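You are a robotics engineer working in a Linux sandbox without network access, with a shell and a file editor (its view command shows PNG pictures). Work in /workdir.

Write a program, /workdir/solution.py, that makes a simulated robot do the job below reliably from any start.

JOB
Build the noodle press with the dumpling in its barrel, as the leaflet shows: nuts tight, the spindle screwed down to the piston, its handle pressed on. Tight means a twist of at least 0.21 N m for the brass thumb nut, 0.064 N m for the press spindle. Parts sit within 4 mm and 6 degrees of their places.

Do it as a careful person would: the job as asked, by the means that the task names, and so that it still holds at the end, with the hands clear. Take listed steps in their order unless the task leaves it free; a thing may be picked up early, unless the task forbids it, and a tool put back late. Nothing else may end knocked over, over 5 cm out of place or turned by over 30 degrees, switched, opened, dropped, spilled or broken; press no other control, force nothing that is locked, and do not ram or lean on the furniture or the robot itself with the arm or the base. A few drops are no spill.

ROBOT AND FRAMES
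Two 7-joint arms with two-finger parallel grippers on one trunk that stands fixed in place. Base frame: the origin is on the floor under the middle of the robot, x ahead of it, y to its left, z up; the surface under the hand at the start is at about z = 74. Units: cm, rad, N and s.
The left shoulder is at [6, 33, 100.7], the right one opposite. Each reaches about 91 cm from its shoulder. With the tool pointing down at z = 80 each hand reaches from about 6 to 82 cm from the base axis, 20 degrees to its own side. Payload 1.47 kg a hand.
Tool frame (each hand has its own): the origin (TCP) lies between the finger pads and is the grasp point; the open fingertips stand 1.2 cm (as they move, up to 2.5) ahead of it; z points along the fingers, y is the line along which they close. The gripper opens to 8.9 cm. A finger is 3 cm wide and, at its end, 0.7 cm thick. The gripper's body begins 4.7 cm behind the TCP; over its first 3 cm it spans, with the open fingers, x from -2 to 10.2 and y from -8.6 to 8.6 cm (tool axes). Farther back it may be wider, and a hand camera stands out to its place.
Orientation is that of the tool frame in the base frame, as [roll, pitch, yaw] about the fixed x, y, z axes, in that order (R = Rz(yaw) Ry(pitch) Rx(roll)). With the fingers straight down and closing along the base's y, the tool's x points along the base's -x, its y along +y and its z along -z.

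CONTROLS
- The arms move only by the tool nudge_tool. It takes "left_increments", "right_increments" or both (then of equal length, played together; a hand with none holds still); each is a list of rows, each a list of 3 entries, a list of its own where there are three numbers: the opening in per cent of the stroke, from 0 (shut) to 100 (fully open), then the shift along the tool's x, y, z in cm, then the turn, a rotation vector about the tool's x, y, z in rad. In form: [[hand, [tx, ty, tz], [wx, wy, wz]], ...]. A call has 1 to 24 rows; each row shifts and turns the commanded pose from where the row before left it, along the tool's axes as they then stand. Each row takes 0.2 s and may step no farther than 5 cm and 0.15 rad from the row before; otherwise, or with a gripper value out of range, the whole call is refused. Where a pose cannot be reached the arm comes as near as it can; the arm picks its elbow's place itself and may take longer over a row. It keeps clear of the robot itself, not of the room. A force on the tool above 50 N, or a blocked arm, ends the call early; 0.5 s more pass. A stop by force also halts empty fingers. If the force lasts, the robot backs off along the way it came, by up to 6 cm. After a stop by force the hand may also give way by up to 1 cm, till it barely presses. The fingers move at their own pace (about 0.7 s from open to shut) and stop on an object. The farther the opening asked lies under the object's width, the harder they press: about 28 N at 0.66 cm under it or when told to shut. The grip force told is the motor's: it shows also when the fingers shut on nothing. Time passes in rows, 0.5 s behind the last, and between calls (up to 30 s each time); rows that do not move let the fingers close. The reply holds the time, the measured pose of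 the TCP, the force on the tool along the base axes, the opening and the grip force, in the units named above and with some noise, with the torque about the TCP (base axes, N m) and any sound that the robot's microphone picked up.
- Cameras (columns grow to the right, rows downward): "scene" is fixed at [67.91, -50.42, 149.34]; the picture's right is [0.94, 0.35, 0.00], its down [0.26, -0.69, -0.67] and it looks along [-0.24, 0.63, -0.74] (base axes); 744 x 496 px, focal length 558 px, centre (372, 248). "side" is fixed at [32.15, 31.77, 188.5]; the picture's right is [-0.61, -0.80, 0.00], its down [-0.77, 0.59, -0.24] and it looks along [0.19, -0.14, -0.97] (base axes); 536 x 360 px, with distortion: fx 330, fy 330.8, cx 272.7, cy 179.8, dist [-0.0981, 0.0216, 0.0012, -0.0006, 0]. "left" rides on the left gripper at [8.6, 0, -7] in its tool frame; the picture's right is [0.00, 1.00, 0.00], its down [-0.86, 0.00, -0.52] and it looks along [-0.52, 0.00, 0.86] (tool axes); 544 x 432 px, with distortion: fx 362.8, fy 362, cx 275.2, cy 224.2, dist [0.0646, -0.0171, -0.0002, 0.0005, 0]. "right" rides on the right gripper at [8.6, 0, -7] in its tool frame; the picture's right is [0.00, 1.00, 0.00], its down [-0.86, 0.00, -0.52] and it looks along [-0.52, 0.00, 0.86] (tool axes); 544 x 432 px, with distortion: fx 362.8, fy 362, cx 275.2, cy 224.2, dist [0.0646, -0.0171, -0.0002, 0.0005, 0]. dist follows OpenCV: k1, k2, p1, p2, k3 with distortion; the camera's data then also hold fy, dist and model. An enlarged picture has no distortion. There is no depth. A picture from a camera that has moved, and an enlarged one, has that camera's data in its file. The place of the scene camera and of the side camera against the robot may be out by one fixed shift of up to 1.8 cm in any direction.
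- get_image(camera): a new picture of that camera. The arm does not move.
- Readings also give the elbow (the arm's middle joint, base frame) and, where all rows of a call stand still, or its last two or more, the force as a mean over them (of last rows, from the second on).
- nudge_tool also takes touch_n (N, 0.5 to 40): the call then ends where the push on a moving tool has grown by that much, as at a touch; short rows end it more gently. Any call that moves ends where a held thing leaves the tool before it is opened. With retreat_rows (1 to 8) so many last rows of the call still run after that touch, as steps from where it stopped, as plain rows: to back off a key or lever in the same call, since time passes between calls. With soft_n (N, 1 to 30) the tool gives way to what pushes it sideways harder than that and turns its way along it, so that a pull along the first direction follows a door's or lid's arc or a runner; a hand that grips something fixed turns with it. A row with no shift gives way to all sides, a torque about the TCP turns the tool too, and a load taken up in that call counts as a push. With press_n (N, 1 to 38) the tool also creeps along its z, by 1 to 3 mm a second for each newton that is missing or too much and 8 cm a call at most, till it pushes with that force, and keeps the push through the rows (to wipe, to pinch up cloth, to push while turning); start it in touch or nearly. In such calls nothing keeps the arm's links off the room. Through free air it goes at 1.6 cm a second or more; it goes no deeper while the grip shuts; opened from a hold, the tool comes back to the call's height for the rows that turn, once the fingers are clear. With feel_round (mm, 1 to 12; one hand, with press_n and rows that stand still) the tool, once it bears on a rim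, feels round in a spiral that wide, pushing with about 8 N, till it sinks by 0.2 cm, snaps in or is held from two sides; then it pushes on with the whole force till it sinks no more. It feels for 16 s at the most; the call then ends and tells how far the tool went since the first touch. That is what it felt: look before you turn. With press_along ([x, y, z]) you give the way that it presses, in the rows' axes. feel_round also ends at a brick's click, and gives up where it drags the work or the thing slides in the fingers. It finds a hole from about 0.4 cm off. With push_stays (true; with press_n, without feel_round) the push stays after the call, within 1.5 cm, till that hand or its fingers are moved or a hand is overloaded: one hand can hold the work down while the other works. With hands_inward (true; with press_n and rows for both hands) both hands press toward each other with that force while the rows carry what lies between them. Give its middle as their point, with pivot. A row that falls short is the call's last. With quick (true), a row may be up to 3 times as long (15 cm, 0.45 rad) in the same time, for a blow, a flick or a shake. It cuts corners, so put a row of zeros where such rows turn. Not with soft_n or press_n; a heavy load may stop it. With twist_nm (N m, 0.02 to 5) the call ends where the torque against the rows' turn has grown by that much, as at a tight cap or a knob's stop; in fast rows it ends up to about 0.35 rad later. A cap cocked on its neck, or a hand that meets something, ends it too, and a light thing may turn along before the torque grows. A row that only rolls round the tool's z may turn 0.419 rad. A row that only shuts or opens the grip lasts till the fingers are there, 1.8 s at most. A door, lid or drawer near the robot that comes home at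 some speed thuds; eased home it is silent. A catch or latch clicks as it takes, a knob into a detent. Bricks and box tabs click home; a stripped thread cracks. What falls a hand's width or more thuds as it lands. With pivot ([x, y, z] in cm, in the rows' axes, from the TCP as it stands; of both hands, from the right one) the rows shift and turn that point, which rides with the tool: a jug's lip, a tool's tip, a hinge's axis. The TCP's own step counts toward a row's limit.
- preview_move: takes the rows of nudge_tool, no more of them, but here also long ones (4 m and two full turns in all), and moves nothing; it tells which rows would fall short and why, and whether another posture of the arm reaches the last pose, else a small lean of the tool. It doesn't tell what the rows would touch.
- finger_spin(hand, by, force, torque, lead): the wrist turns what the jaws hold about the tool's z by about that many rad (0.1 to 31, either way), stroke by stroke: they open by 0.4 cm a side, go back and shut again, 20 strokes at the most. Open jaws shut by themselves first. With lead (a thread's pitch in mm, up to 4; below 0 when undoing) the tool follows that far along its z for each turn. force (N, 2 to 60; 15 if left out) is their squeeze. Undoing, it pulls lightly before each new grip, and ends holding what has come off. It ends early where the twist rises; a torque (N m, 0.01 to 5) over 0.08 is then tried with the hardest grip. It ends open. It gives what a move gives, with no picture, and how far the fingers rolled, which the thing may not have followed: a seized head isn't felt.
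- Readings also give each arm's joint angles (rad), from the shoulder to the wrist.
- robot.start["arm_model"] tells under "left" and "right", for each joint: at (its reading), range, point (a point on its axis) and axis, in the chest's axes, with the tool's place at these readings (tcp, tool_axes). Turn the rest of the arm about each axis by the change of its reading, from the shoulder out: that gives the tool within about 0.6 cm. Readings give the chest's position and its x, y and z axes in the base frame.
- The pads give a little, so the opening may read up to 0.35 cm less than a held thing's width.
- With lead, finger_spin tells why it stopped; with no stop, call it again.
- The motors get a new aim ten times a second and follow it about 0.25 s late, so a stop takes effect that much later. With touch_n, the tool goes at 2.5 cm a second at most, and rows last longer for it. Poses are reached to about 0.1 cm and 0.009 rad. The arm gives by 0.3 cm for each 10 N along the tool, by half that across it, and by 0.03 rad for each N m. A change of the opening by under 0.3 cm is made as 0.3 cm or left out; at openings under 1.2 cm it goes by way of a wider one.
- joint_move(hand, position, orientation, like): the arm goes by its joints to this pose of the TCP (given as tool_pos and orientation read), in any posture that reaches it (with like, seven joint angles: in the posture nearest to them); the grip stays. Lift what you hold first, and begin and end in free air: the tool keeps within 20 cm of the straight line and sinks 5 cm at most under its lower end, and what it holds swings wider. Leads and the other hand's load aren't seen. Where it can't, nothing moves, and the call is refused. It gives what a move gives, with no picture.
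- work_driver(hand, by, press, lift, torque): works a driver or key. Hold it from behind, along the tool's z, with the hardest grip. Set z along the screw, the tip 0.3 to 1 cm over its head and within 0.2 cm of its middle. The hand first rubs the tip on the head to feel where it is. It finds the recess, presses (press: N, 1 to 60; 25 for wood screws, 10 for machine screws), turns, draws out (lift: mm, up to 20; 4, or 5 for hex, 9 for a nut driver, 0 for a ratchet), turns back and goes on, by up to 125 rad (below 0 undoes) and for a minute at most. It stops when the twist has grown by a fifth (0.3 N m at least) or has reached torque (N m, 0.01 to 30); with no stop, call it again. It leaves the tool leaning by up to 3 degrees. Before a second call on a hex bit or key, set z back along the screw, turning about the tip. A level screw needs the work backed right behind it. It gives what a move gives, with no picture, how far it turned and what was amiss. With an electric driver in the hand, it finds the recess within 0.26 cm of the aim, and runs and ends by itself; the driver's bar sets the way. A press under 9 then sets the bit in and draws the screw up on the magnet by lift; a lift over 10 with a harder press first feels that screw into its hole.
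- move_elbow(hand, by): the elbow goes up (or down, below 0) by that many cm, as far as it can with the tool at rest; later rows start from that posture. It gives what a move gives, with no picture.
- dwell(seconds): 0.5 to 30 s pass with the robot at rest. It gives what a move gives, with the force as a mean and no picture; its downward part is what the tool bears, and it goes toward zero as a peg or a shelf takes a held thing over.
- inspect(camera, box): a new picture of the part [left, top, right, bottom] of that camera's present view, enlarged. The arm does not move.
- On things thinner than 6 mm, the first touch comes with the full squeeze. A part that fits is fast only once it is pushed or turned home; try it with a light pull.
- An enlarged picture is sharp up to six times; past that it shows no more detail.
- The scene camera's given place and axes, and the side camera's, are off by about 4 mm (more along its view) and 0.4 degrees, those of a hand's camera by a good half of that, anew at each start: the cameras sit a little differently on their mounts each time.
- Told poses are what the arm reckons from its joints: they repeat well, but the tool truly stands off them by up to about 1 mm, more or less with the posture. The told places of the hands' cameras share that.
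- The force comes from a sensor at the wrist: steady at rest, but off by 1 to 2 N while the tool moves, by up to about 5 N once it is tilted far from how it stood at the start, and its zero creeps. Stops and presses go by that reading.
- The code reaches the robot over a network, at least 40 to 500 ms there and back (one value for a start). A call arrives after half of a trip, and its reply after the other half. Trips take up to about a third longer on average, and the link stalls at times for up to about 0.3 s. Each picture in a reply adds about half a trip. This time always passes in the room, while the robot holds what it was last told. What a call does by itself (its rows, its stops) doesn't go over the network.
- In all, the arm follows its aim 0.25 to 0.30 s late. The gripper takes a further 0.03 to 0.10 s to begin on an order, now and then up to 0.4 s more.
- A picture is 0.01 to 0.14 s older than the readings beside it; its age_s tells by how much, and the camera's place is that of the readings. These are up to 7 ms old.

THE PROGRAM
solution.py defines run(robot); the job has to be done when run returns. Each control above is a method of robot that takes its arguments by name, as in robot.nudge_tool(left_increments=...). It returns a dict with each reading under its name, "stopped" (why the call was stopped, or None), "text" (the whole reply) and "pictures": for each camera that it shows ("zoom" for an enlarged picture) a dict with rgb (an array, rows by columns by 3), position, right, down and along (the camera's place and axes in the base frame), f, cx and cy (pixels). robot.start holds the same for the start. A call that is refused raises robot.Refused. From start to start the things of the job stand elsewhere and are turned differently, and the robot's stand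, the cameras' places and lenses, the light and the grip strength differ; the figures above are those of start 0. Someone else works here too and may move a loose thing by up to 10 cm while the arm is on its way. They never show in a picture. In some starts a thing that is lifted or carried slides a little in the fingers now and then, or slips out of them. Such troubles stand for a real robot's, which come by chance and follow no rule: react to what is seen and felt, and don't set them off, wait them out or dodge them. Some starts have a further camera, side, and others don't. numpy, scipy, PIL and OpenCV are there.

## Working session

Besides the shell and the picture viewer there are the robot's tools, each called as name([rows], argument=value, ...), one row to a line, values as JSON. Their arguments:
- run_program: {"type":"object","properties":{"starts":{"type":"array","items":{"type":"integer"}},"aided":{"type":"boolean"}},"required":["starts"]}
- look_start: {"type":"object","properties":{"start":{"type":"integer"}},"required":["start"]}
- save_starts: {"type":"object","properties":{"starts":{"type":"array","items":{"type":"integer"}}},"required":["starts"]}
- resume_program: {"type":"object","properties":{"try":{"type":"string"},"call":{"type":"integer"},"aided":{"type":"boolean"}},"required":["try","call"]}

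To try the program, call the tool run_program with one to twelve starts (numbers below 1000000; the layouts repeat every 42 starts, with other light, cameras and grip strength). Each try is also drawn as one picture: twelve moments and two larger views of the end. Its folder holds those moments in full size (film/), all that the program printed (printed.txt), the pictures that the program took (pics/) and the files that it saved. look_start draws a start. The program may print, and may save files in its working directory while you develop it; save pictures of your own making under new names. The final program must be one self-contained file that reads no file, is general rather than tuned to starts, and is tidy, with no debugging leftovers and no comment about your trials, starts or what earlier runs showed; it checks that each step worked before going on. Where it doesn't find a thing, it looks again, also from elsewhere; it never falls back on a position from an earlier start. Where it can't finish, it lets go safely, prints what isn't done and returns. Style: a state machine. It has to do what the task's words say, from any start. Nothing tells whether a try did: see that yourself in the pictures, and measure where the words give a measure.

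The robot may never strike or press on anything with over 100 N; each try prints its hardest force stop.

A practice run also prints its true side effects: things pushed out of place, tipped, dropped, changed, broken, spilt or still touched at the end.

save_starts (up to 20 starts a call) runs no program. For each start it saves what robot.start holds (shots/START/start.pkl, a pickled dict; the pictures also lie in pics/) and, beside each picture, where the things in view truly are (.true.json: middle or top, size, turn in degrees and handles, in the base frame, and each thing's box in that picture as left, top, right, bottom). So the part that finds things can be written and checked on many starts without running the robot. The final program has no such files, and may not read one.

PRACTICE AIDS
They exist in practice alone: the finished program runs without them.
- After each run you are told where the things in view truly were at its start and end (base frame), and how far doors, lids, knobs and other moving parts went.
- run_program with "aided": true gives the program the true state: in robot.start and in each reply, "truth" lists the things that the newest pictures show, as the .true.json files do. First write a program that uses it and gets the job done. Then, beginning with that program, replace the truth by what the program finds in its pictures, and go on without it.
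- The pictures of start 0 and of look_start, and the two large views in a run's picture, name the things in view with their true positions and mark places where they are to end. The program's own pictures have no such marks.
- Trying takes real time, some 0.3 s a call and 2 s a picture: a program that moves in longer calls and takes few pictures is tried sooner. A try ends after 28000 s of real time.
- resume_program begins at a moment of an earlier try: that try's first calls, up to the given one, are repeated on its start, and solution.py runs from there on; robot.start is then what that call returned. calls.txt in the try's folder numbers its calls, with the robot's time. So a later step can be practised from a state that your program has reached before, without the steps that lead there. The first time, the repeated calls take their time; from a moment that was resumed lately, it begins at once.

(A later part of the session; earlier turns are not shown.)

```bash
cd /workdir; cat src/d_arm.py src/e_plan.py
```

```text
# -------------------------------------------------------------------------------- arms

STROKE = 8.89   # the fingers' widest opening
STILL = [0.0, 0.0, 0.0]


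class Trouble(Exception):
    """Something did not go as planned."""


class Link:
    """The robot, its latest readings and the sounds that it has heard."""

    def __init__(self, robot):
        self.robot, self.reply, self.heard = robot, robot.start, set()

    def call(self, control, **arguments):
        try:
            reply = getattr(self.robot, control)(**arguments)
        except self.robot.Refused as refusal:
            raise Trouble(f"{control} was refused: {refusal}") from refusal
        for sounds in re.findall(r"heard: (.*)", reply["text"]):
            self.heard.update(re.findall(r"\w+", sounds))
        self.reply = {**self.reply, "stopped": None, **reply}
        return self.reply


class Arm:
    """One arm with its hand, its camera and the part that it holds."""

    def __init__(self, link, hand):
        self.link, self.hand, self.side = link, hand, 1 if hand == "left" else -1
        start = link.robot.start
        chest, model = Pose(start["chest position"], np.array(start["chest axes"]).T), start["arm_model"][hand]
        self.zero, self.pivots = np.array(model["at"]), chest(model["point"])
        self.axes = np.array(model["axis"]) @ chest.R.T / norm(model["axis"], axis=1, keepdims=True)
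        self.tool = chest @ Pose(model["tcp"], np.array(model["tool_axes"]).T)
        self.shoulder = self.pivots[0]
        self.parking = Pose([*(self.shoulder + polar(46, self.side * 0.6))[:2], 110], tool_axes(self.side * 0.6))
        self.mount = np.zeros(6)    # the correction of the camera's pose
        self.asked = STROKE
        self.load = None            # the held Body
        self.hold = None            # and its pose in the tool frame
        self.last_view = self.view()

    def reading(self, name):
        return self.link.reply[f"{self.hand}_{name}"]

    @property
    def pose(self):
        return Pose(self.reading("tool_pos"), Rotation.from_euler("xyz", self.reading("orientation")).as_matrix())

    @property
    def width(self):
        return self.reading("width")

    def azimuth(self, point):
        return heading(point - self.shoulder)

    def turn(self, pose):
        """The side that the camera is on, from straight away from the shoulder."""
        return wrap(Pose(R=pose.R * [1, -1, -1]).yaw - self.azimuth(pose.p))

    def joints(self, poses):
        """Joint angles with the elbow up for tool poses; not a number where there are none."""
        p, R = np.array([pose.p for pose in poses]), np.array([pose.R for pose in poses])
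        q = np.array([[-self.side * self.azimuth(pose.p), 0.2, 0, 1.8, 0, 1.2, self.side * self.turn(pose)]
                      for pose in poses])
        for _ in range(16):
            turned, shift, lines = np.tile(np.eye(3), (len(q), 1, 1)), np.zeros((len(q), 3)), []
            for pivot, axis, angles in zip(self.pivots, self.axes, (q - self.zero).T):
                pivot, axis = turned @ pivot + shift, turned @ axis
                spin = rot(axis * angles[:, None])
                turned, shift = spin @ turned, np.einsum("nij,nj->ni", spin, shift - pivot) + pivot
                lines.append((pivot, axis))
            reached = turned @ self.tool.p + shift
            error = np.c_[(p - reached) / 30, rotvec(R @ (turned @ self.tool.R).transpose(0, 2, 1))]
            solved = norm(error, axis=1) < 0.004
            if solved.all():
                break
            rates = np.stack([np.c_[np.cross(axis, reached - pivot) / 30, axis] for pivot, axis in lines], 1)
            rates[:, 2] = 0
            change = np.linalg.solve(rates @ rates.transpose(0, 2, 1) + 3e-4 * np.eye(7), rates @ error[..., None])
            q += change[..., 0] / np.maximum(1, np.abs(change).max(1) / 0.4)
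        return np.where(solved[:, None], q, np.nan)

    def slack(self, poses):
        """How far the joints stay from awkward angles at tool poses; below zero where they do not."""
        q = self.joints(poses).T
        return np.nan_to_num(np.min([q[3] - 0.62, 1.5 - np.abs(q[4]), q[5] - 0.2, 2.75 - np.abs(q[6])], 0), nan=-1)

    def between(self, a, b, step=4.0):
        """Poses from a to b, a row apart, turning the way round that the wrist can."""
        yaw = self.turn(b) - self.turn(a) + wrap(self.azimuth(b.p) - self.azimuth(a.p))
        rest = rotvec(a.R.T @ rot(-yaw * UP) @ b.R)
        count = max(1, math.ceil(max(norm(b.p - a.p) / step, (abs(yaw) + norm(rest)) / 0.14)))
        return [Pose(a.p + t * (b.p - a.p), rot(t * yaw * UP) @ a.R @ rot(t * rest))
                for t in np.arange(1, count + 1) / count]

    def call(self, control, **arguments):
        """Works a control, keeps track of the load, and tells whether the call was cut short."""
        reply = self.link.call(control, **arguments)
        if self.load:
            self.load.pose = self.pose @ self.hold
        return bool(reply["stopped"])

    def nudge(self, steps, **options):
        """Plays (shift, turn) steps; tells whether they were cut short."""
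        rows = [[100 * self.asked / STROKE, list(map(float, shift)), list(map(float, turn))] for shift, turn in steps]
        return any(self.call("nudge_tool", **{f"{self.hand}_increments": rows[k:k + 24]}, **options)
                   for k in range(0, len(rows), 24))

    def follow(self, poses, **options):
        steps = [a.inverse() @ b for a, b in zip([self.pose, *poses], poses)]
        return self.nudge([(step.p, rotvec(step.R)) for step in steps], **options)

    def move(self, *goals, step=4.0, **options):
        """Goes through the goals in straight lines, and makes sure that it got there."""
        stops = [self.pose, *goals]
        stopped = self.follow([pose for a, b in zip(stops, goals) for pose in self.between(a, b, step)], **options)
        for _ in range(2):
            miss = self.pose.inverse() @ goals[-1]
            if norm(miss.p) < 0.25 and norm(rotvec(miss.R)) < 0.02:
                return
            if stopped or norm(miss.p) > 4:
                break
            stopped = self.follow(self.between(self.pose, goals[-1], 1.0))
        if stopped or norm(miss.p) > 1:
            raise Trouble(f"the {self.hand} hand fell short: {self.link.reply['stopped']}")

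    def creep(self, shift, touch, step):
        """Shifts the hand until it meets a force; tells whether it did."""
        return self.follow(self.between(self.pose, self.pose + shift, step), touch_n=touch)

    def press_down(self, force):
        self.nudge([(STILL, STILL)] * 12, press_n=force, press_along=(-UP @ self.pose.R).tolist())

    def grip(self, width):
        self.asked = min(max(float(width), 0.0), STROKE)
        self.nudge([(STILL, STILL)])

    def take(self, body):
        self.load, self.hold = body, self.pose.inverse() @ body.pose

    def unwind(self):
        """Goes to the parking place by the joints, which brings the elbow up."""
        self.move(self.pose + max(0, self.parking.p[2] - self.pose.p[2]) * UP)
        self.call("joint_move", hand=self.hand, position=self.parking.p.tolist(),
                  orientation=Rotation.from_matrix(self.parking.R).as_euler("xyz").tolist(),
                  like=self.joints([self.parking])[0].tolist())

    def view(self):
        """The view in the latest reply."""
        return View(self.link.reply["pictures"][self.hand], self.pose, self.width, self.mount)

    def look(self):
        self.call("get_image", camera=self.hand)
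        self.last_view = self.view()
        return self.last_view

    def viewpoint(self, target, turn, lean, distance):
        """The tool pose from which the camera looks at target."""
        R = tool_axes(self.azimuth(target) + rad(turn), rad(lean))
        return Pose(target - R @ (CAMERA + distance * SIGHT), R)


# ---------------------------------------------------------------------------- planning

SAFE = 2.2   # the gap that a travelling hand keeps to everything


class Scene:
    """What is known to stand on the table."""

    def __init__(self):
        self.trays = []
        self.loose = []     # parts that are still to be built in
        self.press = []     # the foot, and the parts on it in their order
        self.holders = []

    @property
    def bodies(self):
        return self.loose + self.press + self.holders

    def built(self, kind):
        return [body for body in self.press if body.kind == kind]

    def depth(self, points):
        """How far inside a tray points lie."""
        return np.max([tray.depth(points) for tray in self.trays], 0)

    def is_free(self, body):
        """Whether nothing else is known to be where a body is."""
        return all(a.shape.distance(a.pose.local(b.skin)).min() > 0.15
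                   for other in self.loose + self.press if other is not body
                   and norm(other.middle - body.middle) < 25 for a, b in ((body, other), (other, body)))

    def obstacles(self, *but):
        """Points on all but some bodies, on the trays' rims, and on the leaflet that leans behind them."""
        points = [body.skin for body in self.bodies if body not in but]
        for tray in self.trays:
            sheet = grid((15, 0), (15, 40), 2.0, 0).reshape(-1, 3)
            sheet = np.c_[tray.half[0] + 2.5 + 0.45 * sheet[:, 0], sheet[:, 1], TABLE + sheet[:, 0]]
            points += [tray.rim, tray.pose(sheet)]
        return np.concatenate(points or [np.zeros((1, 3))])

    def guides(self, step):
        """The bodies that the step's next part goes on or in."""
        guides, number = self.built(step.guide), len(self.built(step.kind))
        return guides[number:number + 1] if len(guides) == step.count else guides

    def place(self, step):
        """Where the step's next part is let go."""
        foot, guides = self.press[0].pose, self.guides(step)
        number = len(self.built(step.kind))
        middle, yaw = np.mean([guide.top for guide in guides], 0), foot.yaw
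        if step.kind == "leg":
            middle, yaw = foot(CORNERS[number]), yaw + number * THIRD
        elif len(guides) == 3:
            yaw += np.mean([wrap(heading(leg.top - middle) - yaw, THIRD) for leg in guides])
        return upright([*middle[:2], foot.p[2] + step.seat], yaw)

    def aims(self, step):
        """The points of the guides that the step's next part meets first."""
        points = np.concatenate([guide.skin for guide in self.guides(step)])
        gaps = SHAPES[step.kind].distance((self.place(step) + step.entry * UP).local(points))
        return points[gaps < gaps.min() + 0.5] + 0.1 * UP

    def spots(self, part):
        """Free places on the trays where a part can be put down, nearest to the press first."""
        places = np.concatenate([tray.pose(grid((0, 0), tray.half - part.shape.radius - 2, 2.5, TRAY).reshape(-1, 3))
                                 for tray in self.trays])
        for body in self.bodies:
            if body is not part:
                places = places[norm((places - body.middle)[:, :2], axis=1) > body.shape.radius + part.shape.radius + 3]
        return sorted(places, key=lambda place: norm(place - self.press[0].pose.p))


def clearance(points, tool, width):
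    """The gap between a hand and the nearest of some points, up to 3 cm."""
    boxes, local = hand_boxes(width), tool.local(points)
    local = local[((local > boxes.min((0, 1)) - 3) & (local < boxes.max((0, 1)) + 3)).all(1)]
    outside = np.maximum(boxes[:, 0, None] - local, local - boxes[:, 1, None])
    return norm(np.maximum(outside, 0), axis=-1).min(initial=3.0)


def lowest(tool, width):
    """The height of a hand's lowest corner."""
    boxes = hand_boxes(width)
    return tool.p[2] + (boxes * tool.R[2]).min(1).sum(1).min()


def room(arm, points, tool):
    """The gap round a hand and its load at a tool pose, up to 3 cm."""
    gaps = [clearance(points, tool, arm.width), lowest(tool, arm.width) - TRAY]
    if arm.load:
        shape, pose = arm.load.shape, tool @ arm.hold
        local = pose.local(points)
        local = local[((local > shape.skin.min(0) - 3) & (local < shape.skin.max(0) + 3)).all(1)]
        gaps += [shape.distance(local).min(initial=3.0), pose(shape.skin)[:, 2].min() - TRAY]
    return min(gaps)


def lookout(arm, tools, aims, scene):
    """The tool pose from which a hand sees the most of some points, the earlier ones preferred."""
    points, others = scene.obstacles(arm.load), [body for body in scene.press if body is not arm.load]
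    best = (-math.inf, None)
    for k, (tool, slack) in enumerate(zip(tools, arm.slack(tools))):
        if slack > 0 and room(arm, points, tool) > SAFE:
            load = [Body(arm.load.kind, tool @ arm.hold)] if arm.load else []
            worth = visible(aims, arm.last_view.at(tool), others + load).mean() - 0.2 * k / len(tools)
            best = max(best, (worth, tool), key=lambda each: each[0])
    return best[1]


def route(arm, goal, scene):
    """Poses that take an arm and its load up, across and down to goal, clear of everything."""
    start, gap = arm.pose, functools.partial(room, arm, scene.obstacles(arm.load))

    @functools.cache
    def passable(a, b, margin):
        poses = [a, *arm.between(a, b, 1.8 * margin)]
        if norm((a.p - b.p)[:2]) < 1 and norm(rotvec(a.R.T @ b.R)) < 0.1:
            margin = min(gap(a), gap(b), margin) - 0.4
        return all(gap(pose) >= margin for pose in poses) and (arm.slack(poses[1:]) > -0.15).all()

    rises = (0, 2, 5, 9, 13, 18, 24)
    line = arm.between(start, goal, 1.0)
    middle = line[len(line) // 2]
    inward = polar(1, arm.azimuth(middle.p) + math.pi)
    vias = [[middle + pull * inward + (z - middle.p[2]) * UP] for pull in (0, 10, 20) for z in (96, 102, 107, 113)]
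    ways = [[first, *via, last, goal] for first, via, last in itertools.product(
        [start + rise * UP for rise in rises], [[], *vias], [goal + rise * UP for rise in rises])]
    ways.sort(key=lambda way: norm(np.diff([pose.p for pose in [start, *way]], axis=0), axis=1).sum())
    for margin, way in itertools.product((SAFE, SAFE / 2), ways):
        if all(passable(a, b, margin) for a, b in zip([start, *way], way)):
            return way
    raise Trouble(f"the {arm.hand} hand finds no free way")


@dataclass
class Grasp:
    """A tool pose in a part's frame. Grasps of one family hold the part alike."""
    pose: Pose
    lean: float
    facing: float
    family: tuple
    back: float     # how far along its axis the hand comes in

    def near(self, pose):
        """The tool pose before the hand comes in on a part in that pose."""
        return pose @ self.pose @ Pose(-self.back * UP)


def grasps(step, leans):
    """The ways to hold a step's part."""
    shape, reach = SHAPES[step.kind], fingertip(step.width)
    period = 90 if step.kind == "leg" else round(math.degrees(shape.period)) or 15
    facings = {"plate": range(30, 360, 60), "handle": (90, 270)}.get(step.kind, range(0, 360, 15))
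    inset = min(1.5, (shape.height - step.tips) / 2)
    for lean, facing in itertools.product(leans, facings):
        R = tool_axes(rad(facing), rad(lean))
        pads = (step.tips - inset * R[2, 2] + 1.5 * abs(R[2, 0])) * UP
        if step.kind == "plate":
            pads = pads + polar(3.93, rad(facing + (90 if facing % 120 == 90 else -90)))
        elif step.kind == "dish":
            R = tool_axes(rad(facing), roll=-math.copysign(DISH_WALL, lean))
            pads = polar(4.26, heading(-R[:, 2]), step.tips) - inset * R[:, 2]
        yield Grasp(Pose(pads - (reach - inset) * R[:, 2], R), lean, rad(facing), (lean, facing % period), step.back)


def easiest(arm, step, pose, points, above):
    """For each family, the arm's easiest (cost, grasp) on a part in a pose, also when that far above it."""
    options, best = list(grasps(step, step.leans)), {}
    tools = [[pose @ grasp.pose, grasp.near(pose), pose @ grasp.pose + above * UP] for grasp in options]
    slacks = arm.slack(sum(tools, [])).reshape(-1, 3).min(1)
    for grasp, (tool, near, _), slack in zip(options, tools, slacks):
        if slack > 0:
            gap = min(clearance(points, each, step.opening) for each in (tool, near))
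            cost = (abs(grasp.lean) / 30 + 3 * max(0.5 - slack, 0) + 2 * max(1.2 - gap, 0) - 0.2 * gap
                    + 0.15 * abs(arm.turn(tool)) + 0.01 * norm(tool.p - arm.shoulder))
            if gap > 0.15 and cost < best.get(grasp.family, (math.inf,))[0]:
                best[grasp.family] = (cost, grasp)
    return best


@dataclass(eq=False)
class Plan:
    """An arm takes a part with one grasp, so that it has the other where it lets go."""
    arm: Arm
    take: Grasp
    put: Grasp
    spot: Pose = None   # where the part is put down; None: it goes on the press

    def tool(self, place):
        """The tool pose that brings the held part to a place."""
        return place @ upright(yaw=self.put.facing - self.take.facing) @ self.arm.hold.inverse()


def plan_for(arms, step, part, scene, failed):
    """The easiest way to get a part to the press, by way of a free spot if no arm reaches both."""
    def pairs(takes, puts):
        return [(takes[arm][family][0] + puts[arm][family][0]
                 + 0.4 * sum(plan.arm is arm and plan.take.family == family for plan in failed),
                 arm, takes[arm][family][1], puts[arm][family][1])
                for arm in takes for family in takes[arm].keys() & puts[arm].keys()]

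    def options(pose, above):
        return {arm: easiest(arm, step, pose, points, above) for arm in arms}

    points, place = scene.obstacles(part, *scene.built("barrel")), scene.place(step)
    over = max(body.top[2] for body in scene.press) + SAFE - place.p[2] if step.kind != "leg" else 6
    takes, puts = options(part.pose, 6), options(place, over)
    if direct := pairs(takes, puts):
        return Plan(*min(direct, key=lambda pair: pair[0])[1:])
    for spot in scene.spots(part)[:40:2] if step.kind not in ("leg", "spindle") else ():
        spot = upright(spot, part.pose.yaw)
        there = options(spot, 6)
        if pairs(there, puts) and (first := pairs(takes, there)):
            return Plan(*min(first, key=lambda pair: pair[0])[1:], spot)
    raise Trouble(f"no hand can bring the {step.kind} to the press")


def plan_strokes(arms, step, pose, points):
    """The arm that turns a threaded part the farthest in a stroke, and its grasps from start to end."""
    for lean in (0, 5, 10, 15):
        runs = []
        for arm in arms:
            options = sorted(grasps(step, [lean]), key=lambda grasp: -arm.turn(pose @ grasp.pose))
            tools = [pose @ grasp.pose for grasp in options]
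            slacks = np.minimum(arm.slack(tools), arm.slack([grasp.near(pose) for grasp in options]))
            usable = [slack > 0 and clearance(points, tool, step.opening) > 0.5 for slack, tool in zip(slacks, tools)]
            runs += [(arm, [grasp for _, grasp in run])
                     for good, run in itertools.groupby(zip(usable, options), lambda each: each[0]) if good]
        arm, run = max(runs, key=lambda each: len(each[1]), default=(None, []))
        if len(run) > 5:
            return arm, run
    raise Trouble(f"no hand can turn the {step.kind}")
```

```bash
cd /workdir; sed -n 1,400p src/f_job.py
```

```text
# ----------------------------------------------------------------------------- the job

MOUNT_PLAY = np.array([0.3, 0.3, 0.3, 0.006, 0.006, 0.006])
IN_HOLDERS = ("leg", "spindle")
PATIENCE = 7    # troubles with one part before the job is given up


class State(enum.Enum):
    SURVEY = enum.auto()        # find the trays and all parts
    CHOOSE = enum.auto()        # pick the next part, the hand and the grasp
    REACH = enum.auto()         # bring the hand up to the part
    GRASP = enum.auto()         # take it and lift it
    PUT_DOWN = enum.auto()      # stand it on a tray, to be taken anew
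    ALIGN = enum.auto()         # carry it to the press and line it up
    SEAT = enum.auto()          # lower it into its place
    RELEASE = enum.auto()       # let go and draw back
    CHECK = enum.auto()         # see that it sits where it should
    SCREW = enum.auto()         # turn it tight
    PRESS = enum.auto()         # press it on from above
    RECOVER = enum.auto()       # get clear after trouble
    SEARCH = enum.auto()        # find a part that is not where it was
    FIND_PRESS = enum.auto()    # find the press where it has been moved
    GAUGE = enum.auto()         # feel how far a long part has slid in the fingers
    FINISH = enum.auto()
    GIVE_UP = enum.auto()
    END = enum.auto()


class Job:
    """The state machine: each state is the method of its name, which returns the next state."""

    def __init__(self, robot):
        self.link = Link(robot)
        self.arms = [Arm(self.link, hand) for hand in ("right", "left")]
        self.arm = None         # the one at work; the other is parked
        self.scene = Scene()
        self.todo = [step for step in LEAFLET for _ in range(step.count)]
        self.part = self.plan = None
        self.origin = None      # where the held part was taken
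        self.failed = []        # the plans that ran into trouble with this part, once for each trouble

    @property
    def step(self):
        return self.todo[0]

    def run(self, state=State.SURVEY):
        while state is not State.END:
            try:
                state = self.enter(state)
            except Trouble as trouble:
                print(f"{self.step.kind if self.todo else 'at the end'}: {trouble}")
                self.failed.append(self.plan)
                if state in (State.FINISH, State.GIVE_UP):
                    state = State.END
                elif state is State.SURVEY or len(self.failed) > PATIENCE + 1:
                    state = State.GIVE_UP
                else:
                    state = State.RECOVER

    def enter(self, state):
        return getattr(self, state.name.lower())()

    # ------------------------------------------------------------------ moving and looking

    def park(self, arm):
        if norm(arm.pose.p - arm.parking.p) > 2:
            arm.move(*route(arm, arm.parking, self.scene))

    def travel(self, arm, goal, **options):
        """Moves a hand to goal round everything, with the other one out of the way."""
        if arm is not self.arm:
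            if self.arm:
                self.park(self.arm)
            self.arm = arm
        if abs(arm.reading("joint angles")[2]) > 0.9 and not arm.load and norm(goal.p - arm.pose.p) > 15:
            self.park(arm)
            arm.unwind()
        arm.move(*route(arm, goal, self.scene), **options)

    def look_round(self, arm, target, stations):
        """Views of target from those (turn, lean, distance) stations that the arm reaches."""
        views = []
        for station in stations:
            pose = arm.viewpoint(target, *station)
            if arm.slack([pose])[0] > 0 and room(arm, self.scene.obstacles(arm.load), pose) > SAFE:
                self.travel(arm, pose)
                views.append(arm.look())
        return views

    def see_press(self, views):
        """Corrects the press's pose as this hand sees it; tells whether it is there."""
        return follow_sliding(views, self.scene.press, 0.2, 5, self.scene.loose) > 0

    # ------------------------------------------------------------------------------ survey

    def survey(self):
        views = {arm: [arm.last_view] for arm in self.arms}
        for arm in self.arms:
            arm.unwind()
        for arm, y in zip(self.arms + self.arms[1:], (-20, 20, 58)):
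            views[arm] += self.look_round(arm, np.array([52, y, TRAY]), [(0, 22, 44)])
        rounds = [[(95, 0, 45), (-95, 0, 45), (0, 30, 40)], [(50, 15, 41), (-50, 15, 41), (140, 0, 45)]]
        for stations in rounds:
            trays = find_trays(sum(views.values(), []), (54, 18), (40, 76))
            for arm in self.arms if trays else ():
                tray = min(trays, key=lambda tray: abs(tray.pose.p[1] - 40 * arm.side))
                views[arm] += self.look_round(arm, tray.pose(TRAY * UP), stations)
            self.take_stock(views)
            if not self.missing():
                return State.CHOOSE
        raise Trouble("not found: " + ", ".join(self.missing()))

    def surveyor(self, point):
        """The arm on whose side of the trays' middle a point lies; the left one has the foot, too."""
        return self.arms[int(point[1] > np.mean([tray.pose.p[1] for tray in self.scene.trays]) - 9)]

    def missing(self):
        found = [body.kind for body in self.scene.bodies]
        return [kind for kind, count in [("foot", 1)] + [(step.kind, step.count) for step in LEAFLET]
                if found.count(kind) < count]

    def take_stock(self, views):
        """Finds the trays and the parts in both hands' views, and corrects the cameras' poses by them."""
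        scene, every = self.scene, sum(views.values(), [])
        scene.loose, scene.press, scene.holders = [], [], []
        for kinds, reach in ((("foot", "dish", "plate", "cup", "barrel", "dumpling", "piston", "yoke", "nut"), 0.7),
                             (("leg", "sleeve", "spindle", "handle"), 0.3)):
            scene.trays = find_trays(every, (54, 18), (40, 76))
            if not scene.trays:
                return
            found = [each for kind in kinds for each in self.candidates(every, kind, (54, 18), (34, 70))]
            for score, body in sorted(found, key=lambda each: -each[0]):
                if score > FAINT and body.kind in self.missing() and scene.is_free(body):
                    (scene.press if body.kind == "foot" else scene.loose).append(body)
            for arm in self.arms:
                own = [Group([body], [0.5, 0.5, 0, 0, 0, 0.05 * bool(body.shape.period)])
                       for body in scene.bodies if self.surveyor(body.pose.p) is arm]
                arm.mount = fit(views[arm], own, reach, scene.bodies, MOUNT_PLAY)
        for body in scene.press:
            body.pose = upright(body.pose.p, wrap(body.pose.yaw, THIRD))
        for body in scene.loose:
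            if body.kind in (*IN_HOLDERS, "sleeve"):
                scene.holders.append(Body("holder", upright([*body.pose.p[:2], TRAY])))

    def candidates(self, views, kind, centre, span, anywhere=False):
        """Places where the views show a part standing: the foot on the table, all else on the trays."""
        def floor(places):
            depth = self.scene.depth(places)
            on_tray = np.where((depth > 1) & (kind != "foot"), TRAY + 0.1 * (kind in IN_HOLDERS), np.nan)
            return np.where(depth < (-5 if kind == "foot" else -1 if anywhere else -math.inf), TABLE, on_tray)

        most = 4 + (STEPS[kind].count if kind in STEPS else -2)
        found = search(views, kind, Pose(), centre, span, floor, most, self.scene.bodies)
        for _, body in found if kind in IN_HOLDERS else ():
            body.pose = upright(body.pose.p, max(self.scene.trays, key=lambda tray: tray.depth(body.pose.p)).pose.yaw)
        return found

    # --------------------------------------------------------------------- fetching a part

    def choose(self):
        if not self.todo:
            return State.FINISH
        if self.part not in self.scene.loose:
            self.part = min((body for body in self.scene.loose if body.kind == self.step.kind),
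                            key=lambda body: norm(body.pose.p - self.scene.press[0].pose.p))
        self.plan = plan_for(self.arms, self.step, self.part, self.scene, list(filter(None, self.failed)))
        return State.REACH

    def reach(self):
        arm, part, scene = self.plan.arm, self.part, self.scene
        arm.grip(self.step.opening)
        for height, step in ((3, 0.3), (0, 0.15)):
            self.travel(arm, self.plan.take.near(part.pose) + height * UP)
            seen = follow_sliding([arm.look()], [part], step, 4, scene.loose + scene.press)
            if seen <= (FAINT if part.kind in IN_HOLDERS else CLEAR):
                raise Trouble("it is not where it was")
        return State.GRASP

    def come_in(self, grasp):
        """Brings the open fingers round the part, feeling for anything in their way."""
        arm, near, goal = self.arm, grasp.near(self.part.pose), self.part.pose @ grasp.pose
        arm.follow([near, *arm.between(near, goal, 0.5)], touch_n=7)
        if norm(arm.pose.p - goal.p) > 0.3:
            raise Trouble("the fingers met something on their way in")

    def is_held(self):
        """Whether the part is between the fingers."""
        return (abs(self.arm.width - self.step.width) < 0.3 + 0.15 * self.step.width
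                and self.arm.reading("gripper_force") > 0.55)

    def check_hold(self):
        if not self.is_held():
            raise Trouble("it is not in the fingers")

    def grasp(self):
        arm, self.origin = self.arm, self.part.pose
        self.come_in(self.plan.take)
        for width in self.step.squeeze:
            arm.grip(width)
        self.check_hold()
        arm.take(self.part)
        arm.hold.p[1] = self.plan.take.pose.inverse().p[1]
        arm.move(arm.pose + 3.5 * UP, step=0.8)
        self.check_hold()
        return State.PUT_DOWN if self.plan.spot else State.ALIGN

    def see_load(self):
        """Takes a view, and corrects the held part's pose by it: it may have slid down or along the pads."""
        self.check_hold()
        arm, view = self.arm, self.arm.look()
        along = polar(1, heading(arm.pose.R[:, 1]) + math.pi / 2)
        slides = [Pose(shift * along) for shift in np.arange(-1.6, 1.7, 0.2)]
        slides += [Pose(-shift * UP) for shift in np.arange(0.2, 2.7, 0.15) if not self.step.probes]
        play = [0.2, 0.1, 0.1, 0.03, 0.02, 0.003] if self.step.kind == "dish" else [0.2, 0.05, 0.03, 0.003, 0.02, 0.003]
        track([view], [arm.load], arm.pose, play, slides, 0.2, 0.1, self.scene.press)
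        arm.take(arm.load)
        return view

    def put_down(self):
        spot = self.plan.spot
        self.travel(self.arm, self.plan.tool(spot) + 4.5 * UP)
        self.see_load()
        self.arm.move(self.plan.tool(spot) + 3.1 * UP)
        self.arm.creep(-3.6 * UP, 5, 0.15)
        self.let_go()
        self.part.pose = upright([*self.part.pose.p[:2], spot.p[2]], self.part.pose.yaw)
        return State.CHOOSE

    def let_go(self):
        """Opens the fingers and draws them back along their axis."""
        arm = self.arm
        arm.load = None
        arm.grip(self.step.opening)
        arm.follow(arm.between(arm.pose, arm.pose @ Pose(-self.step.back * UP), 1.5))

    # ---------------------------------------------------------------------- building it in

    def gap(self):
        """How far the part is above its place."""
        return self.part.pose.p[2] - self.scene.place(self.step).p[2]

    def hover(self, height, aside=Pose()):
        """The tool pose that holds the part that far above where it meets its guide."""
        return self.plan.tool(self.scene.place(self.step) @ aside) + (self.step.entry + height) * UP

    def lower(self, gap, touch, pace):
        """Lowers the held part to that gap, or until it meets that force."""
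        if self.gap() > gap:
            self.arm.creep((gap - self.gap()) * UP, touch, pace)
        self.check_hold()

    def see_place(self, view):
        """Corrects the poses of the press and of the part's guides; tells whether the press is there."""
        if not self.see_press([view]):
            return False
        guides, frame = self.scene.guides(self.step), upright(self.scene.press[0].pose.p)
        if guides[0].kind != "foot":
            fit([view], [Group(guides, [0.05, 0.05, 0, 0, 0, 0.002], frame)], 0.25, self.scene.bodies)
        return True

    def align(self):
        arm, scene, hover = self.arm, self.scene, self.hover(3.5)
        shifts = sorted(itertools.product((0, -3), (0, 3, -3, 6, -6), (0, 3)), key=norm)
        tools = [hover + (hover.R @ [x, y, 0] * [1, 1, 0] + z * UP) for x, y, z in shifts]
        self.travel(arm, lookout(arm, tools, scene.aims(self.step), scene) or hover)
        if not self.see_place(self.see_load()):
            return State.FIND_PRESS
        self.travel(arm, self.hover(0.9), step=0.4, touch_n=7)
        view = self.see_load()
        if visible(scene.aims(self.step), view, scene.bodies).mean() > 0.2 and not self.see_place(view):
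            raise Trouble("the press does not show")
        return State.SEAT

    def seat(self):
        arm, step = self.arm, self.step
        inside = max(step.entry - 0.9, 0)
        tries = [Pose(), *(Pose(polar(0.16, k * math.pi / 3)) for k in (0, 3, 1, 4, 2, 5))]
        if step.kind in ("leg", "plate", "yoke"):
            tries += [upright(yaw=side * (0.07 if step.kind == "leg" else 0.02)) for side in (1, -1)]
        self.link.heard.clear()
        for aside in tries:
            if not arm.follow([self.hover(1.1, aside), self.hover(0.5, aside)], touch_n=7):
                self.lower(inside - 0.1, 5, 0.1)
            self.check_hold()
            if self.gap() < (step.entry + inside) / 2:
                break
        else:
            raise Trouble("it does not go in")
        for _ in range(3):
            if self.gap() > 1:
                self.lower(0.7, 10, 0.5)
        for _ in range(2):
            self.lower(-0.6 - step.push / 30 if step.push else 0, step.push or 4, 0.1)
            if self.gap() < 0.25:
                break
        if not -0.45 < self.gap() < min(max(step.entry - 0.9, 0.45), 2.6):
            raise Trouble("it does not come to rest in its place")
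        return State.RELEASE

    def release(self):
        scene, part = self.scene, self.part
        self.let_go()
        part.pose = scene.place(self.step)
        if part.kind == "dumpling":
            part.pose.p[2] = scene.built("barrel")[0].pose.p[2]
        scene.loose.remove(part)
        scene.press.append(part)
        return State.CHECK

    def inspect_press(self, aims):
        """A view of the press from where the hand sees the most of some points."""
        arm, stations = self.arm, itertools.product((24, 32), (0, 15, 30, -15), (0, 40, -40, 80, -80, 120, -120))
        tools = [arm.viewpoint(aims.mean(0), turn, lean, distance) for distance, lean, turn in stations]
        tools.sort(key=lambda tool: norm(tool.p - arm.pose.p) + 10 * abs(arm.turn(tool) - arm.turn(arm.pose)))
        if tool := lookout(arm, tools, aims, self.scene):
            self.travel(arm, tool)
        return arm.look()

    def check(self):
        part, scene = self.part, self.scene
        crown = part.skin[part.shape.skin[:, 2] > part.shape.height - 0.1] + 0.1 * UP
        views = [self.arm.look(), self.inspect_press(np.r_[crown, *[[leg.top + UP] * 4 for leg in scene.built("leg")]])]
        if not self.see_press(views):
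            return State.FIND_PRESS
        found, others = Body(part.kind, part.pose), [body for body in scene.bodies if body is not part]
        fit(views, [Group([found], [0.3, 0.3, 0.3, 0.04, 0.04, 0])], 0.5, others)
        seen = max(likeness([view], [found], others) or 0 for view in views) > 0.36
        seen = seen and (part.kind != "dumpling" or is_pale(views[1:], found, 20))
        off = found.middle - part.middle
        snapped = part.kind == "handle" and "snap" in self.link.heard
        if not seen or not snapped and (norm(off[:2]) > 0.33 or abs(off[2]) > 0.55 or found.pose.tilt > 0.09):
            scene.press.remove(part)
            scene.loose.append(part)
            part.pose = upright(found.pose.p, found.pose.yaw)
            raise Trouble("it is not in its place")
        if self.step.thread:
            return State.SCREW
        return State.PRESS if part.kind == "handle" and not snapped else self.done()

    def done(self):
        self.todo.pop(0)
        self.failed = []
        return State.CHOOSE

    # ------------------------------------------------------------------------ making it fast

    def screw(self):
        part, step, thread = self.part, self.step, self.step.thread
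        arm, run = plan_strokes(self.arms, step, part.pose, self.scene.obstacles(part))
        arm.grip(step.opening)
        self.travel(arm, run[0].near(part.pose))
        if not self.see_press([arm.look()]):
            return State.FIND_PRESS
        self.come_in(run[0])
        home = self.scene.press[0].pose.p[2] + thread.home
        turned, stopped, tight = 0.0, False, False
        while not tight:
            if turned > 70:
                raise Trouble("it does not get tight")
            idle = arm.reading("ft_torque")[2]
            arm.grip(0)
            self.check_hold()
            before = arm.turn(arm.pose)
            if stopped:
                stopped, tight = False, self.withstands(idle + thread.tight + 0.07)
            else:
                stopped = self.stroke(run, part.pose.p[2] - home < 1.2 * thread.pitch)
            angle = before - arm.turn(arm.pose)
            turned += angle
            part.pose.p[2] = max(home, part.pose.p[2] - angle * thread.pitch / (2 * math.pi))
            if not tight:
                arm.grip(step.opening)
                self.swing_back(run)
        if part.pose.p[2] - home > 0.4 * (step.seat - thread.home):
            raise Trouble("it jams before it is down")
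        self.let_go()
        part.pose.p[2] = home
        return self.done()

    def stroke(self, run, slowly):
        """Turns the held part clockwise as far as the wrist goes; tells whether the twist stopped it."""
        arm, thread, span = self.arm, self.step.thread, rad(15) * (len(run) - 1)
        sink, twist = -(0.1 + span * thread.pitch / (4 * math.pi)) * UP, thread.tight + 0.13
        if run[0].lean:
            poses = [self.part.pose @ grasp.pose + sink for grasp in run]
            return arm.follow([pose for a, b in zip([arm.pose, *poses], poses) for pose in arm.between(a, b)],
                              twist_nm=twist)
        count = math.ceil(span / (0.13 if slowly else 0.3))
        arm.nudge([(sink @ arm.pose.R, STILL)])
        return arm.nudge([(STILL, span / count * UP)] * count, twist_nm=twist)

    def withstands(self, twist):
        """Turns the held part on by small steps; tells whether the twist, read at rest, gets that high."""
        arm, axis = self.arm, upright(self.part.pose.p)
        step = arm.pose.inverse() @ axis @ upright(yaw=-0.1) @ axis.inverse() @ arm.pose
        for _ in range(9):
            arm.nudge([(step.p, rotvec(step.R))])
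            if arm.reading("ft_torque")[2] >= twist:
```

```bash
cd /workdir; sed -n '401,$p' src/f_job.py; cat dev/z_debug.py; cat tools/build.py
```

```text
                return True
        return False

    def swing_back(self, run):
        """Brings the open fingers back to the start of a stroke."""
        arm, poses = self.arm, [self.part.pose @ grasp.pose for grasp in reversed(run)]
        if run[0].lean:
            arm.move(*[pose for pose in poses[:-1] if arm.turn(pose) > arm.turn(arm.pose)], poses[-1])
        else:
            angle = arm.turn(poses[-1]) - arm.turn(arm.pose)
            count = max(1, math.ceil(angle / 0.4))
            arm.nudge([(STILL, -angle / count * UP)] * count)
            arm.follow([poses[-1]])

    def press(self):
        """Presses on the handle's hub with the shut fingers until it snaps on."""
        arm, tools = self.arm, [self.part.pose @ grasp.pose for grasp in grasps(self.step, (0, 10, -10, 20, -20))]
        tools = [Pose(self.part.top + 1.5 * UP - fingertip(0) * tool.R[:, 2], tool.R) for tool in tools]
        arm.grip(0)
        self.travel(arm, next((tool for tool, slack in zip(tools, arm.slack(tools)) if slack > 0), tools[0]))
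        if arm.creep(-2.3 * UP, 6, 0.1):
            for force in (22, 30, 38):
                if "snap" not in self.link.heard:
                    arm.press_down(force)
        arm.move(arm.pose + 4 * UP)
        arm.grip(self.step.opening)
        if "snap" not in self.link.heard:
            raise Trouble("it does not snap on")
        return State.CHECK

    # ----------------------------------------------------------------------------- trouble

    def recover(self):
        arm, part, step, scene = self.arm, self.part, self.step, self.scene
        over = arm.load and norm((part.pose.p - scene.place(step).p)[:2]) < 1.5
        if arm.load and self.is_held():
            if over and self.gap() < step.entry + 3:
                arm.move(arm.pose + (step.entry + 3.5 - self.gap()) * UP, step=0.8)
            if len(self.failed) > PATIENCE:
                return State.GIVE_UP
            if not step.probes and self.failed.count(self.plan) > 1:
                self.plan = Plan(arm, self.plan.take, self.plan.take, self.origin)
            return State.PUT_DOWN if self.plan.spot else State.GAUGE if step.probes and over else State.ALIGN
        if over:
            return State.RELEASE
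        arm.load = None
        if clearance(scene.obstacles(), arm.pose, arm.width) < SAFE:
            self.let_go()
        if len(self.failed) > PATIENCE:
            return State.GIVE_UP
        return State.CHECK if part in scene.press else State.SEARCH

    def search(self):
        """Looks round where the part was last, then round the trays and the press."""
        part, scene = self.part, self.scene
        for target, span in [(part.pose.p, 16), *[(each.pose.p, 26) for each in scene.trays + scene.press[:1]]]:
            target = np.array([*target[:2], TRAY])
            arm = min(self.arms, key=lambda arm: norm(target - arm.shoulder))
            arm.grip(STROKE)
            views = self.look_round(arm, target, [(70, 10, 42), (-70, 10, 42), (0, 30, 40)])
            scene.loose.remove(part)
            found = self.candidates(views, part.kind, target, (span, span), anywhere=True)
            found = [each for each in found if each[0] > FAINT and scene.is_free(each[1])]
            scene.loose.append(part)
            if found:
                part.pose = max(found, key=lambda each: each[0])[1].pose
                return State.CHOOSE
        raise Trouble("it is nowhere to be seen")

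    def find_press(self):
        scene = self.scene
        views = self.look_round(self.arm, scene.press[0].pose.p, [(0, 20, 48), (60, 10, 48), (-60, 10, 48)])
        for step, count in ((0.8, 15), (0.4, 3)):
            follow_sliding(views, scene.press, step, count, scene.loose)
        raise Trouble("the press has been moved" if self.see_press(views) else "the press is nowhere to be seen")

    def gauge(self):
        arm, step, place = self.arm, self.step, self.scene.place(self.step)
        arm.hold = self.plan.take.pose.inverse()
        points, spots = self.scene.obstacles(arm.load), [place @ Pose(probe) for probe in step.probes]
        spot = max(spots, key=lambda spot: clearance(points, self.plan.tool(spot), arm.width))
        self.travel(arm, self.plan.tool(spot) + (step.entry + 3.5) * UP)
        if not arm.creep(-(step.entry + 4) * UP, 5, 0.12):
            raise Trouble("its lower end meets nothing")
        self.check_hold()
        arm.load.pose = arm.load.pose + (spot.p[2] - arm.load.pose.p[2]) * UP
        arm.take(arm.load)
        arm.move(arm.pose + (step.entry + 3.5) * UP)
        return State.ALIGN

    # ----------------------------------------------------------------------------- the end

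    def finish(self):
        print("The noodle press is built.")
        for arm in self.arms:
            self.park(arm)
        return State.END

    def give_up(self):
        print("Not done:", ", ".join(step.kind for step in self.todo))
        arm = self.arm
        if arm and arm.load:
            with contextlib.suppress(Trouble):
                self.travel(arm, self.origin @ arm.hold.inverse() + 4.5 * UP)
            arm.creep((TABLE - 0.5 - arm.load.pose.p[2]) * UP, 5, 0.2)
            self.let_go()
        for arm in self.arms:
            self.park(arm)
        return State.END


def run(robot):
    Job(robot).run()


# ======================= development wrapper =======================
import io, pickle, base64, time, traceback, zlib
np.set_printoptions(suppress=True, precision=2, linewidth=200)
_G = globals()
class _P(pickle.Pickler):
    def persistent_id(s, o):
        if isinstance(o, type) and _G.get(o.__name__) is o and o is not Rotation: return ('c', o.__name__)
        if isinstance(o, Link): return ('l', 0)
        if isinstance(o, np.ndarray) and o.size > 200000: return ('n', 0)
        if isinstance(o, Step): return ('s', o.kind)
def _dumps(o):
    b = io.BytesIO(); _P(b).dump(o); return b.getvalue()
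def _loads(b, link):
    class U(pickle.Unpickler):
        def persistent_load(s, i): return _G[i[1]] if i[0] == 'c' else link if i[0] == 'l' else None if i[0] == 'n' else STEPS[i[1]]
    return U(io.BytesIO(b)).load()
_D = dict(n=0, job=None, state=None, snaps=[], looks=[], log=None, pics=0, truth=[])
def _log(*a):
    if _D['log'] is None: _D['log'] = open('log.txt', 'w')
    print(*a, file=_D['log'], flush=True)
_call0 = Link.call
def _call(self, control, **k):
    try: r = _call0(self, control, **k)
    finally: _D['n'] += 1
    hand = k.get('hand') or k.get('camera') or ('left' if 'left_increments' in k else 'right' if 'right_increments' in k else (_D['job'].arm.hand if _D['job'].arm else 'left'))
    opts = {a: (np.round(b, 2).tolist() if not isinstance(b, str) else b) for a, b in k.items() if 'incre' not in a and a not in ('hand', 'camera', 'press_along', 'like', 'orientation', 'position')}
    rows = k.get(hand + '_increments')
    extra = [l for l in r['text'].split('\n') if not l.startswith(('clock', 'left_', 'right_', 'chest', 'left joints', 'right joints', 'picture'))]
    if hand in ('left', 'right'):
        g = lambda n: np.array(r[f'{hand}_{n}'])
        _log(f"   #{_D['n']} [{r['clock']:.1f}] {hand[0].upper()} {control[:5]} {len(rows) if rows else ''} {opts or ''} p{g('tool_pos')} f{g('ft_force')} t{g('ft_torque')} w{g('width')} g{g('gripper_force')} q{g('joint angles')[[2,3,6]]}", ' | '.join(extra)[:200] if control != 'get_image' else '')
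    if control == 'get_image': _D['pics'] += 1; _D['truth'] = r.get('truth', [])
    return r
Link.call = _call
_look0 = Arm.look
def _look(self):
    v = _look0(self); job = _D['job']
    _D['looks'].append(dict(n=_D['n'], pic=_D['pics'], hand=self.hand, state=_D['state'].name, job=zlib.compress(_dumps(job)), p=self.pose.p, R=self.pose.R, width=self.width, truth=_D['truth']))
    if job.todo and _D['state'].name != 'SURVEY':
        for t in _D['truth']:
            if t['name'].endswith(job.step.kind) and job.part and norm(np.array(t['centre']) - job.part.middle) < 6:
                _log('      TRUE', t['name'], t['centre'], t['yaw'], t['tilt'], t['foot_top_z'])
    return v
Arm.look = _look
_fit0 = fit
def fit(views, groups, reach, others=(), mount_play=np.zeros(6)):
    before = [g.bodies[0].pose for g in groups]
    x = _fit0(views, groups, reach, others, mount_play)
    if _D['state'].name not in ('SURVEY', 'SEARCH') and not _D.get('quiet'):
        for g, b in zip(groups, before):
            o = g.bodies[0]; l = likeness(views, g.bodies, others)
            _log(f"      fit {o.kind}{'+' if len(g.bodies) > 1 else ''} d{o.pose.p - b.p} r{rotvec(o.pose.R @ b.R.T) * 57.3} -> {o.pose.p} top {o.top} yaw {o.pose.yaw * 57.3:.1f} like {l if l is None else round(l, 2)}")
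    return x
_track0 = track
def track(views, bodies, *a):
    b = bodies[0].pose; _D['quiet'] = True
    l = _track0(views, bodies, *a); _D['quiet'] = False; o = bodies[0]
    _log(f"      track {o.kind}{'+' if len(bodies) > 1 else ''} d{o.pose.p - b.p} r{rotvec(o.pose.R @ b.R.T) * 57.3} -> {o.pose.p} yaw {o.pose.yaw * 57.3:.1f} like {l:.2f}")
    if norm(o.pose.p - b.p) > 0.5: print(f"  jump {o.kind} {o.pose.p - b.p} in {_D['state'].name} (call {_D['n']})")
    return l
_enter0 = Job.enter
def _save():
    pickle.dump(dict(snaps=_D['snaps'], looks=_D['looks']), open('state.pkl', 'wb'))
def _enter(self, state):
    _D['state'] = state
    _D['snaps'].append((_D['n'], state.name, self.todo[0].kind if self.todo else '', zlib.compress(_dumps(self))))
    if STOP and state.name == STOP[0] and len(self.todo) <= STOP[1] and 'experiment' in _G: experiment(self); return State.END
    if STOP and state.name == STOP[0] and len(self.todo) <= STOP[1]: return State.FINISH if STOP[0] != 'FINISH' else State.END
    p = self.plan
    _log(f"{state.name} {self.todo[0].kind if self.todo else ''} call {_D['n']} t {self.link.reply['clock']:.0f}", f"{p.arm.hand} lean {p.take.lean} facing {p.take.facing*57.3:.0f}->{p.put.facing*57.3:.0f} {'relay' if p.spot else ''}" if state.name == 'REACH' else '')
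    try:
        nxt = _enter0(self, state)
    except Trouble as e:
        _log('TROUBLE', e); print(f"  (call {_D['n']}, {state.name})"); _D['troubles'] = _D.get('troubles', 0) + 1
        if _D['troubles'] > MAXTROUBLE: return State.END
        raise
    finally:
        _save()
    if state.name == 'SURVEY':
        _log('mounts', [a.mount.round(3).tolist() for a in self.arms])
        for b in self.scene.loose + self.scene.press: _log('   ', b.kind, b.pose.p, round(b.pose.yaw * 57.3, 1))
    if state.name == 'SEAT':
        _log(f'      gap {self.gap():.2f}')
        if _D['n'] - _D['snaps'][-1][0] > 5: print(f"  long seat {self.step.kind} (call {_D['n']})")
    return nxt
Job.enter = _enter
def run(robot):
    try:
        if RESUME:
            link = Link(robot); n, state, blob = RESUME
            job = _loads(zlib.decompress(base64.b64decode(blob)), link); _D['n'] = n; _D['job'] = job; _D['state'] = State[state]
            if 'experiment' in _G: return experiment(job)
            job.run(State[state])
        else:
            _D['job'] = job = Job(robot); job.run()
        print('clock', job.link.reply['clock'], 'calls', _D['n'], 'left to do', len(job.todo))
    except Exception:
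        print(traceback.format_exc()); _log(traceback.format_exc())
"""build.py [final] [resume=RUN:CALL[:STATE]] [stop=STATE:N] [max=N] [exp=FILE]"""
import sys,glob,pickle,base64
a=dict(x.split('=') if '=' in x else (x,1) for x in sys.argv[1:])
s=''.join(open(f).read() for f in sorted(glob.glob('/workdir/src/[a-y]_*.py')))
if 'final' not in a:
    res=None
    if 'resume' in a:
        run,call,*st=a['resume'].split(':'); d=f'/workdir/runs/{run}'
        sn=[x for x in pickle.load(open(d+'/state.pkl','rb'))['snaps'] if x[0]==int(call) and (not st or x[1]==st[0])][0]
        res=(sn[0],sn[1],base64.b64encode(sn[3]).decode()); print('resume',d,sn[:3])
    stop=(a['stop'].split(':')[0],int(a['stop'].split(':')[1])) if 'stop' in a else None
    s+=f"\nRESUME={res!r}\nSTOP={stop!r}\nMAXTROUBLE={int(a.get('max',99))}\n"+open('/workdir/dev/z_debug.py').read()
    if 'exp' in a: s+=open(a['exp']).read()
open('/workdir/solution.py','w').write(s); compile(s,'s','exec'); print(len(s.split('\n')),'lines')
```

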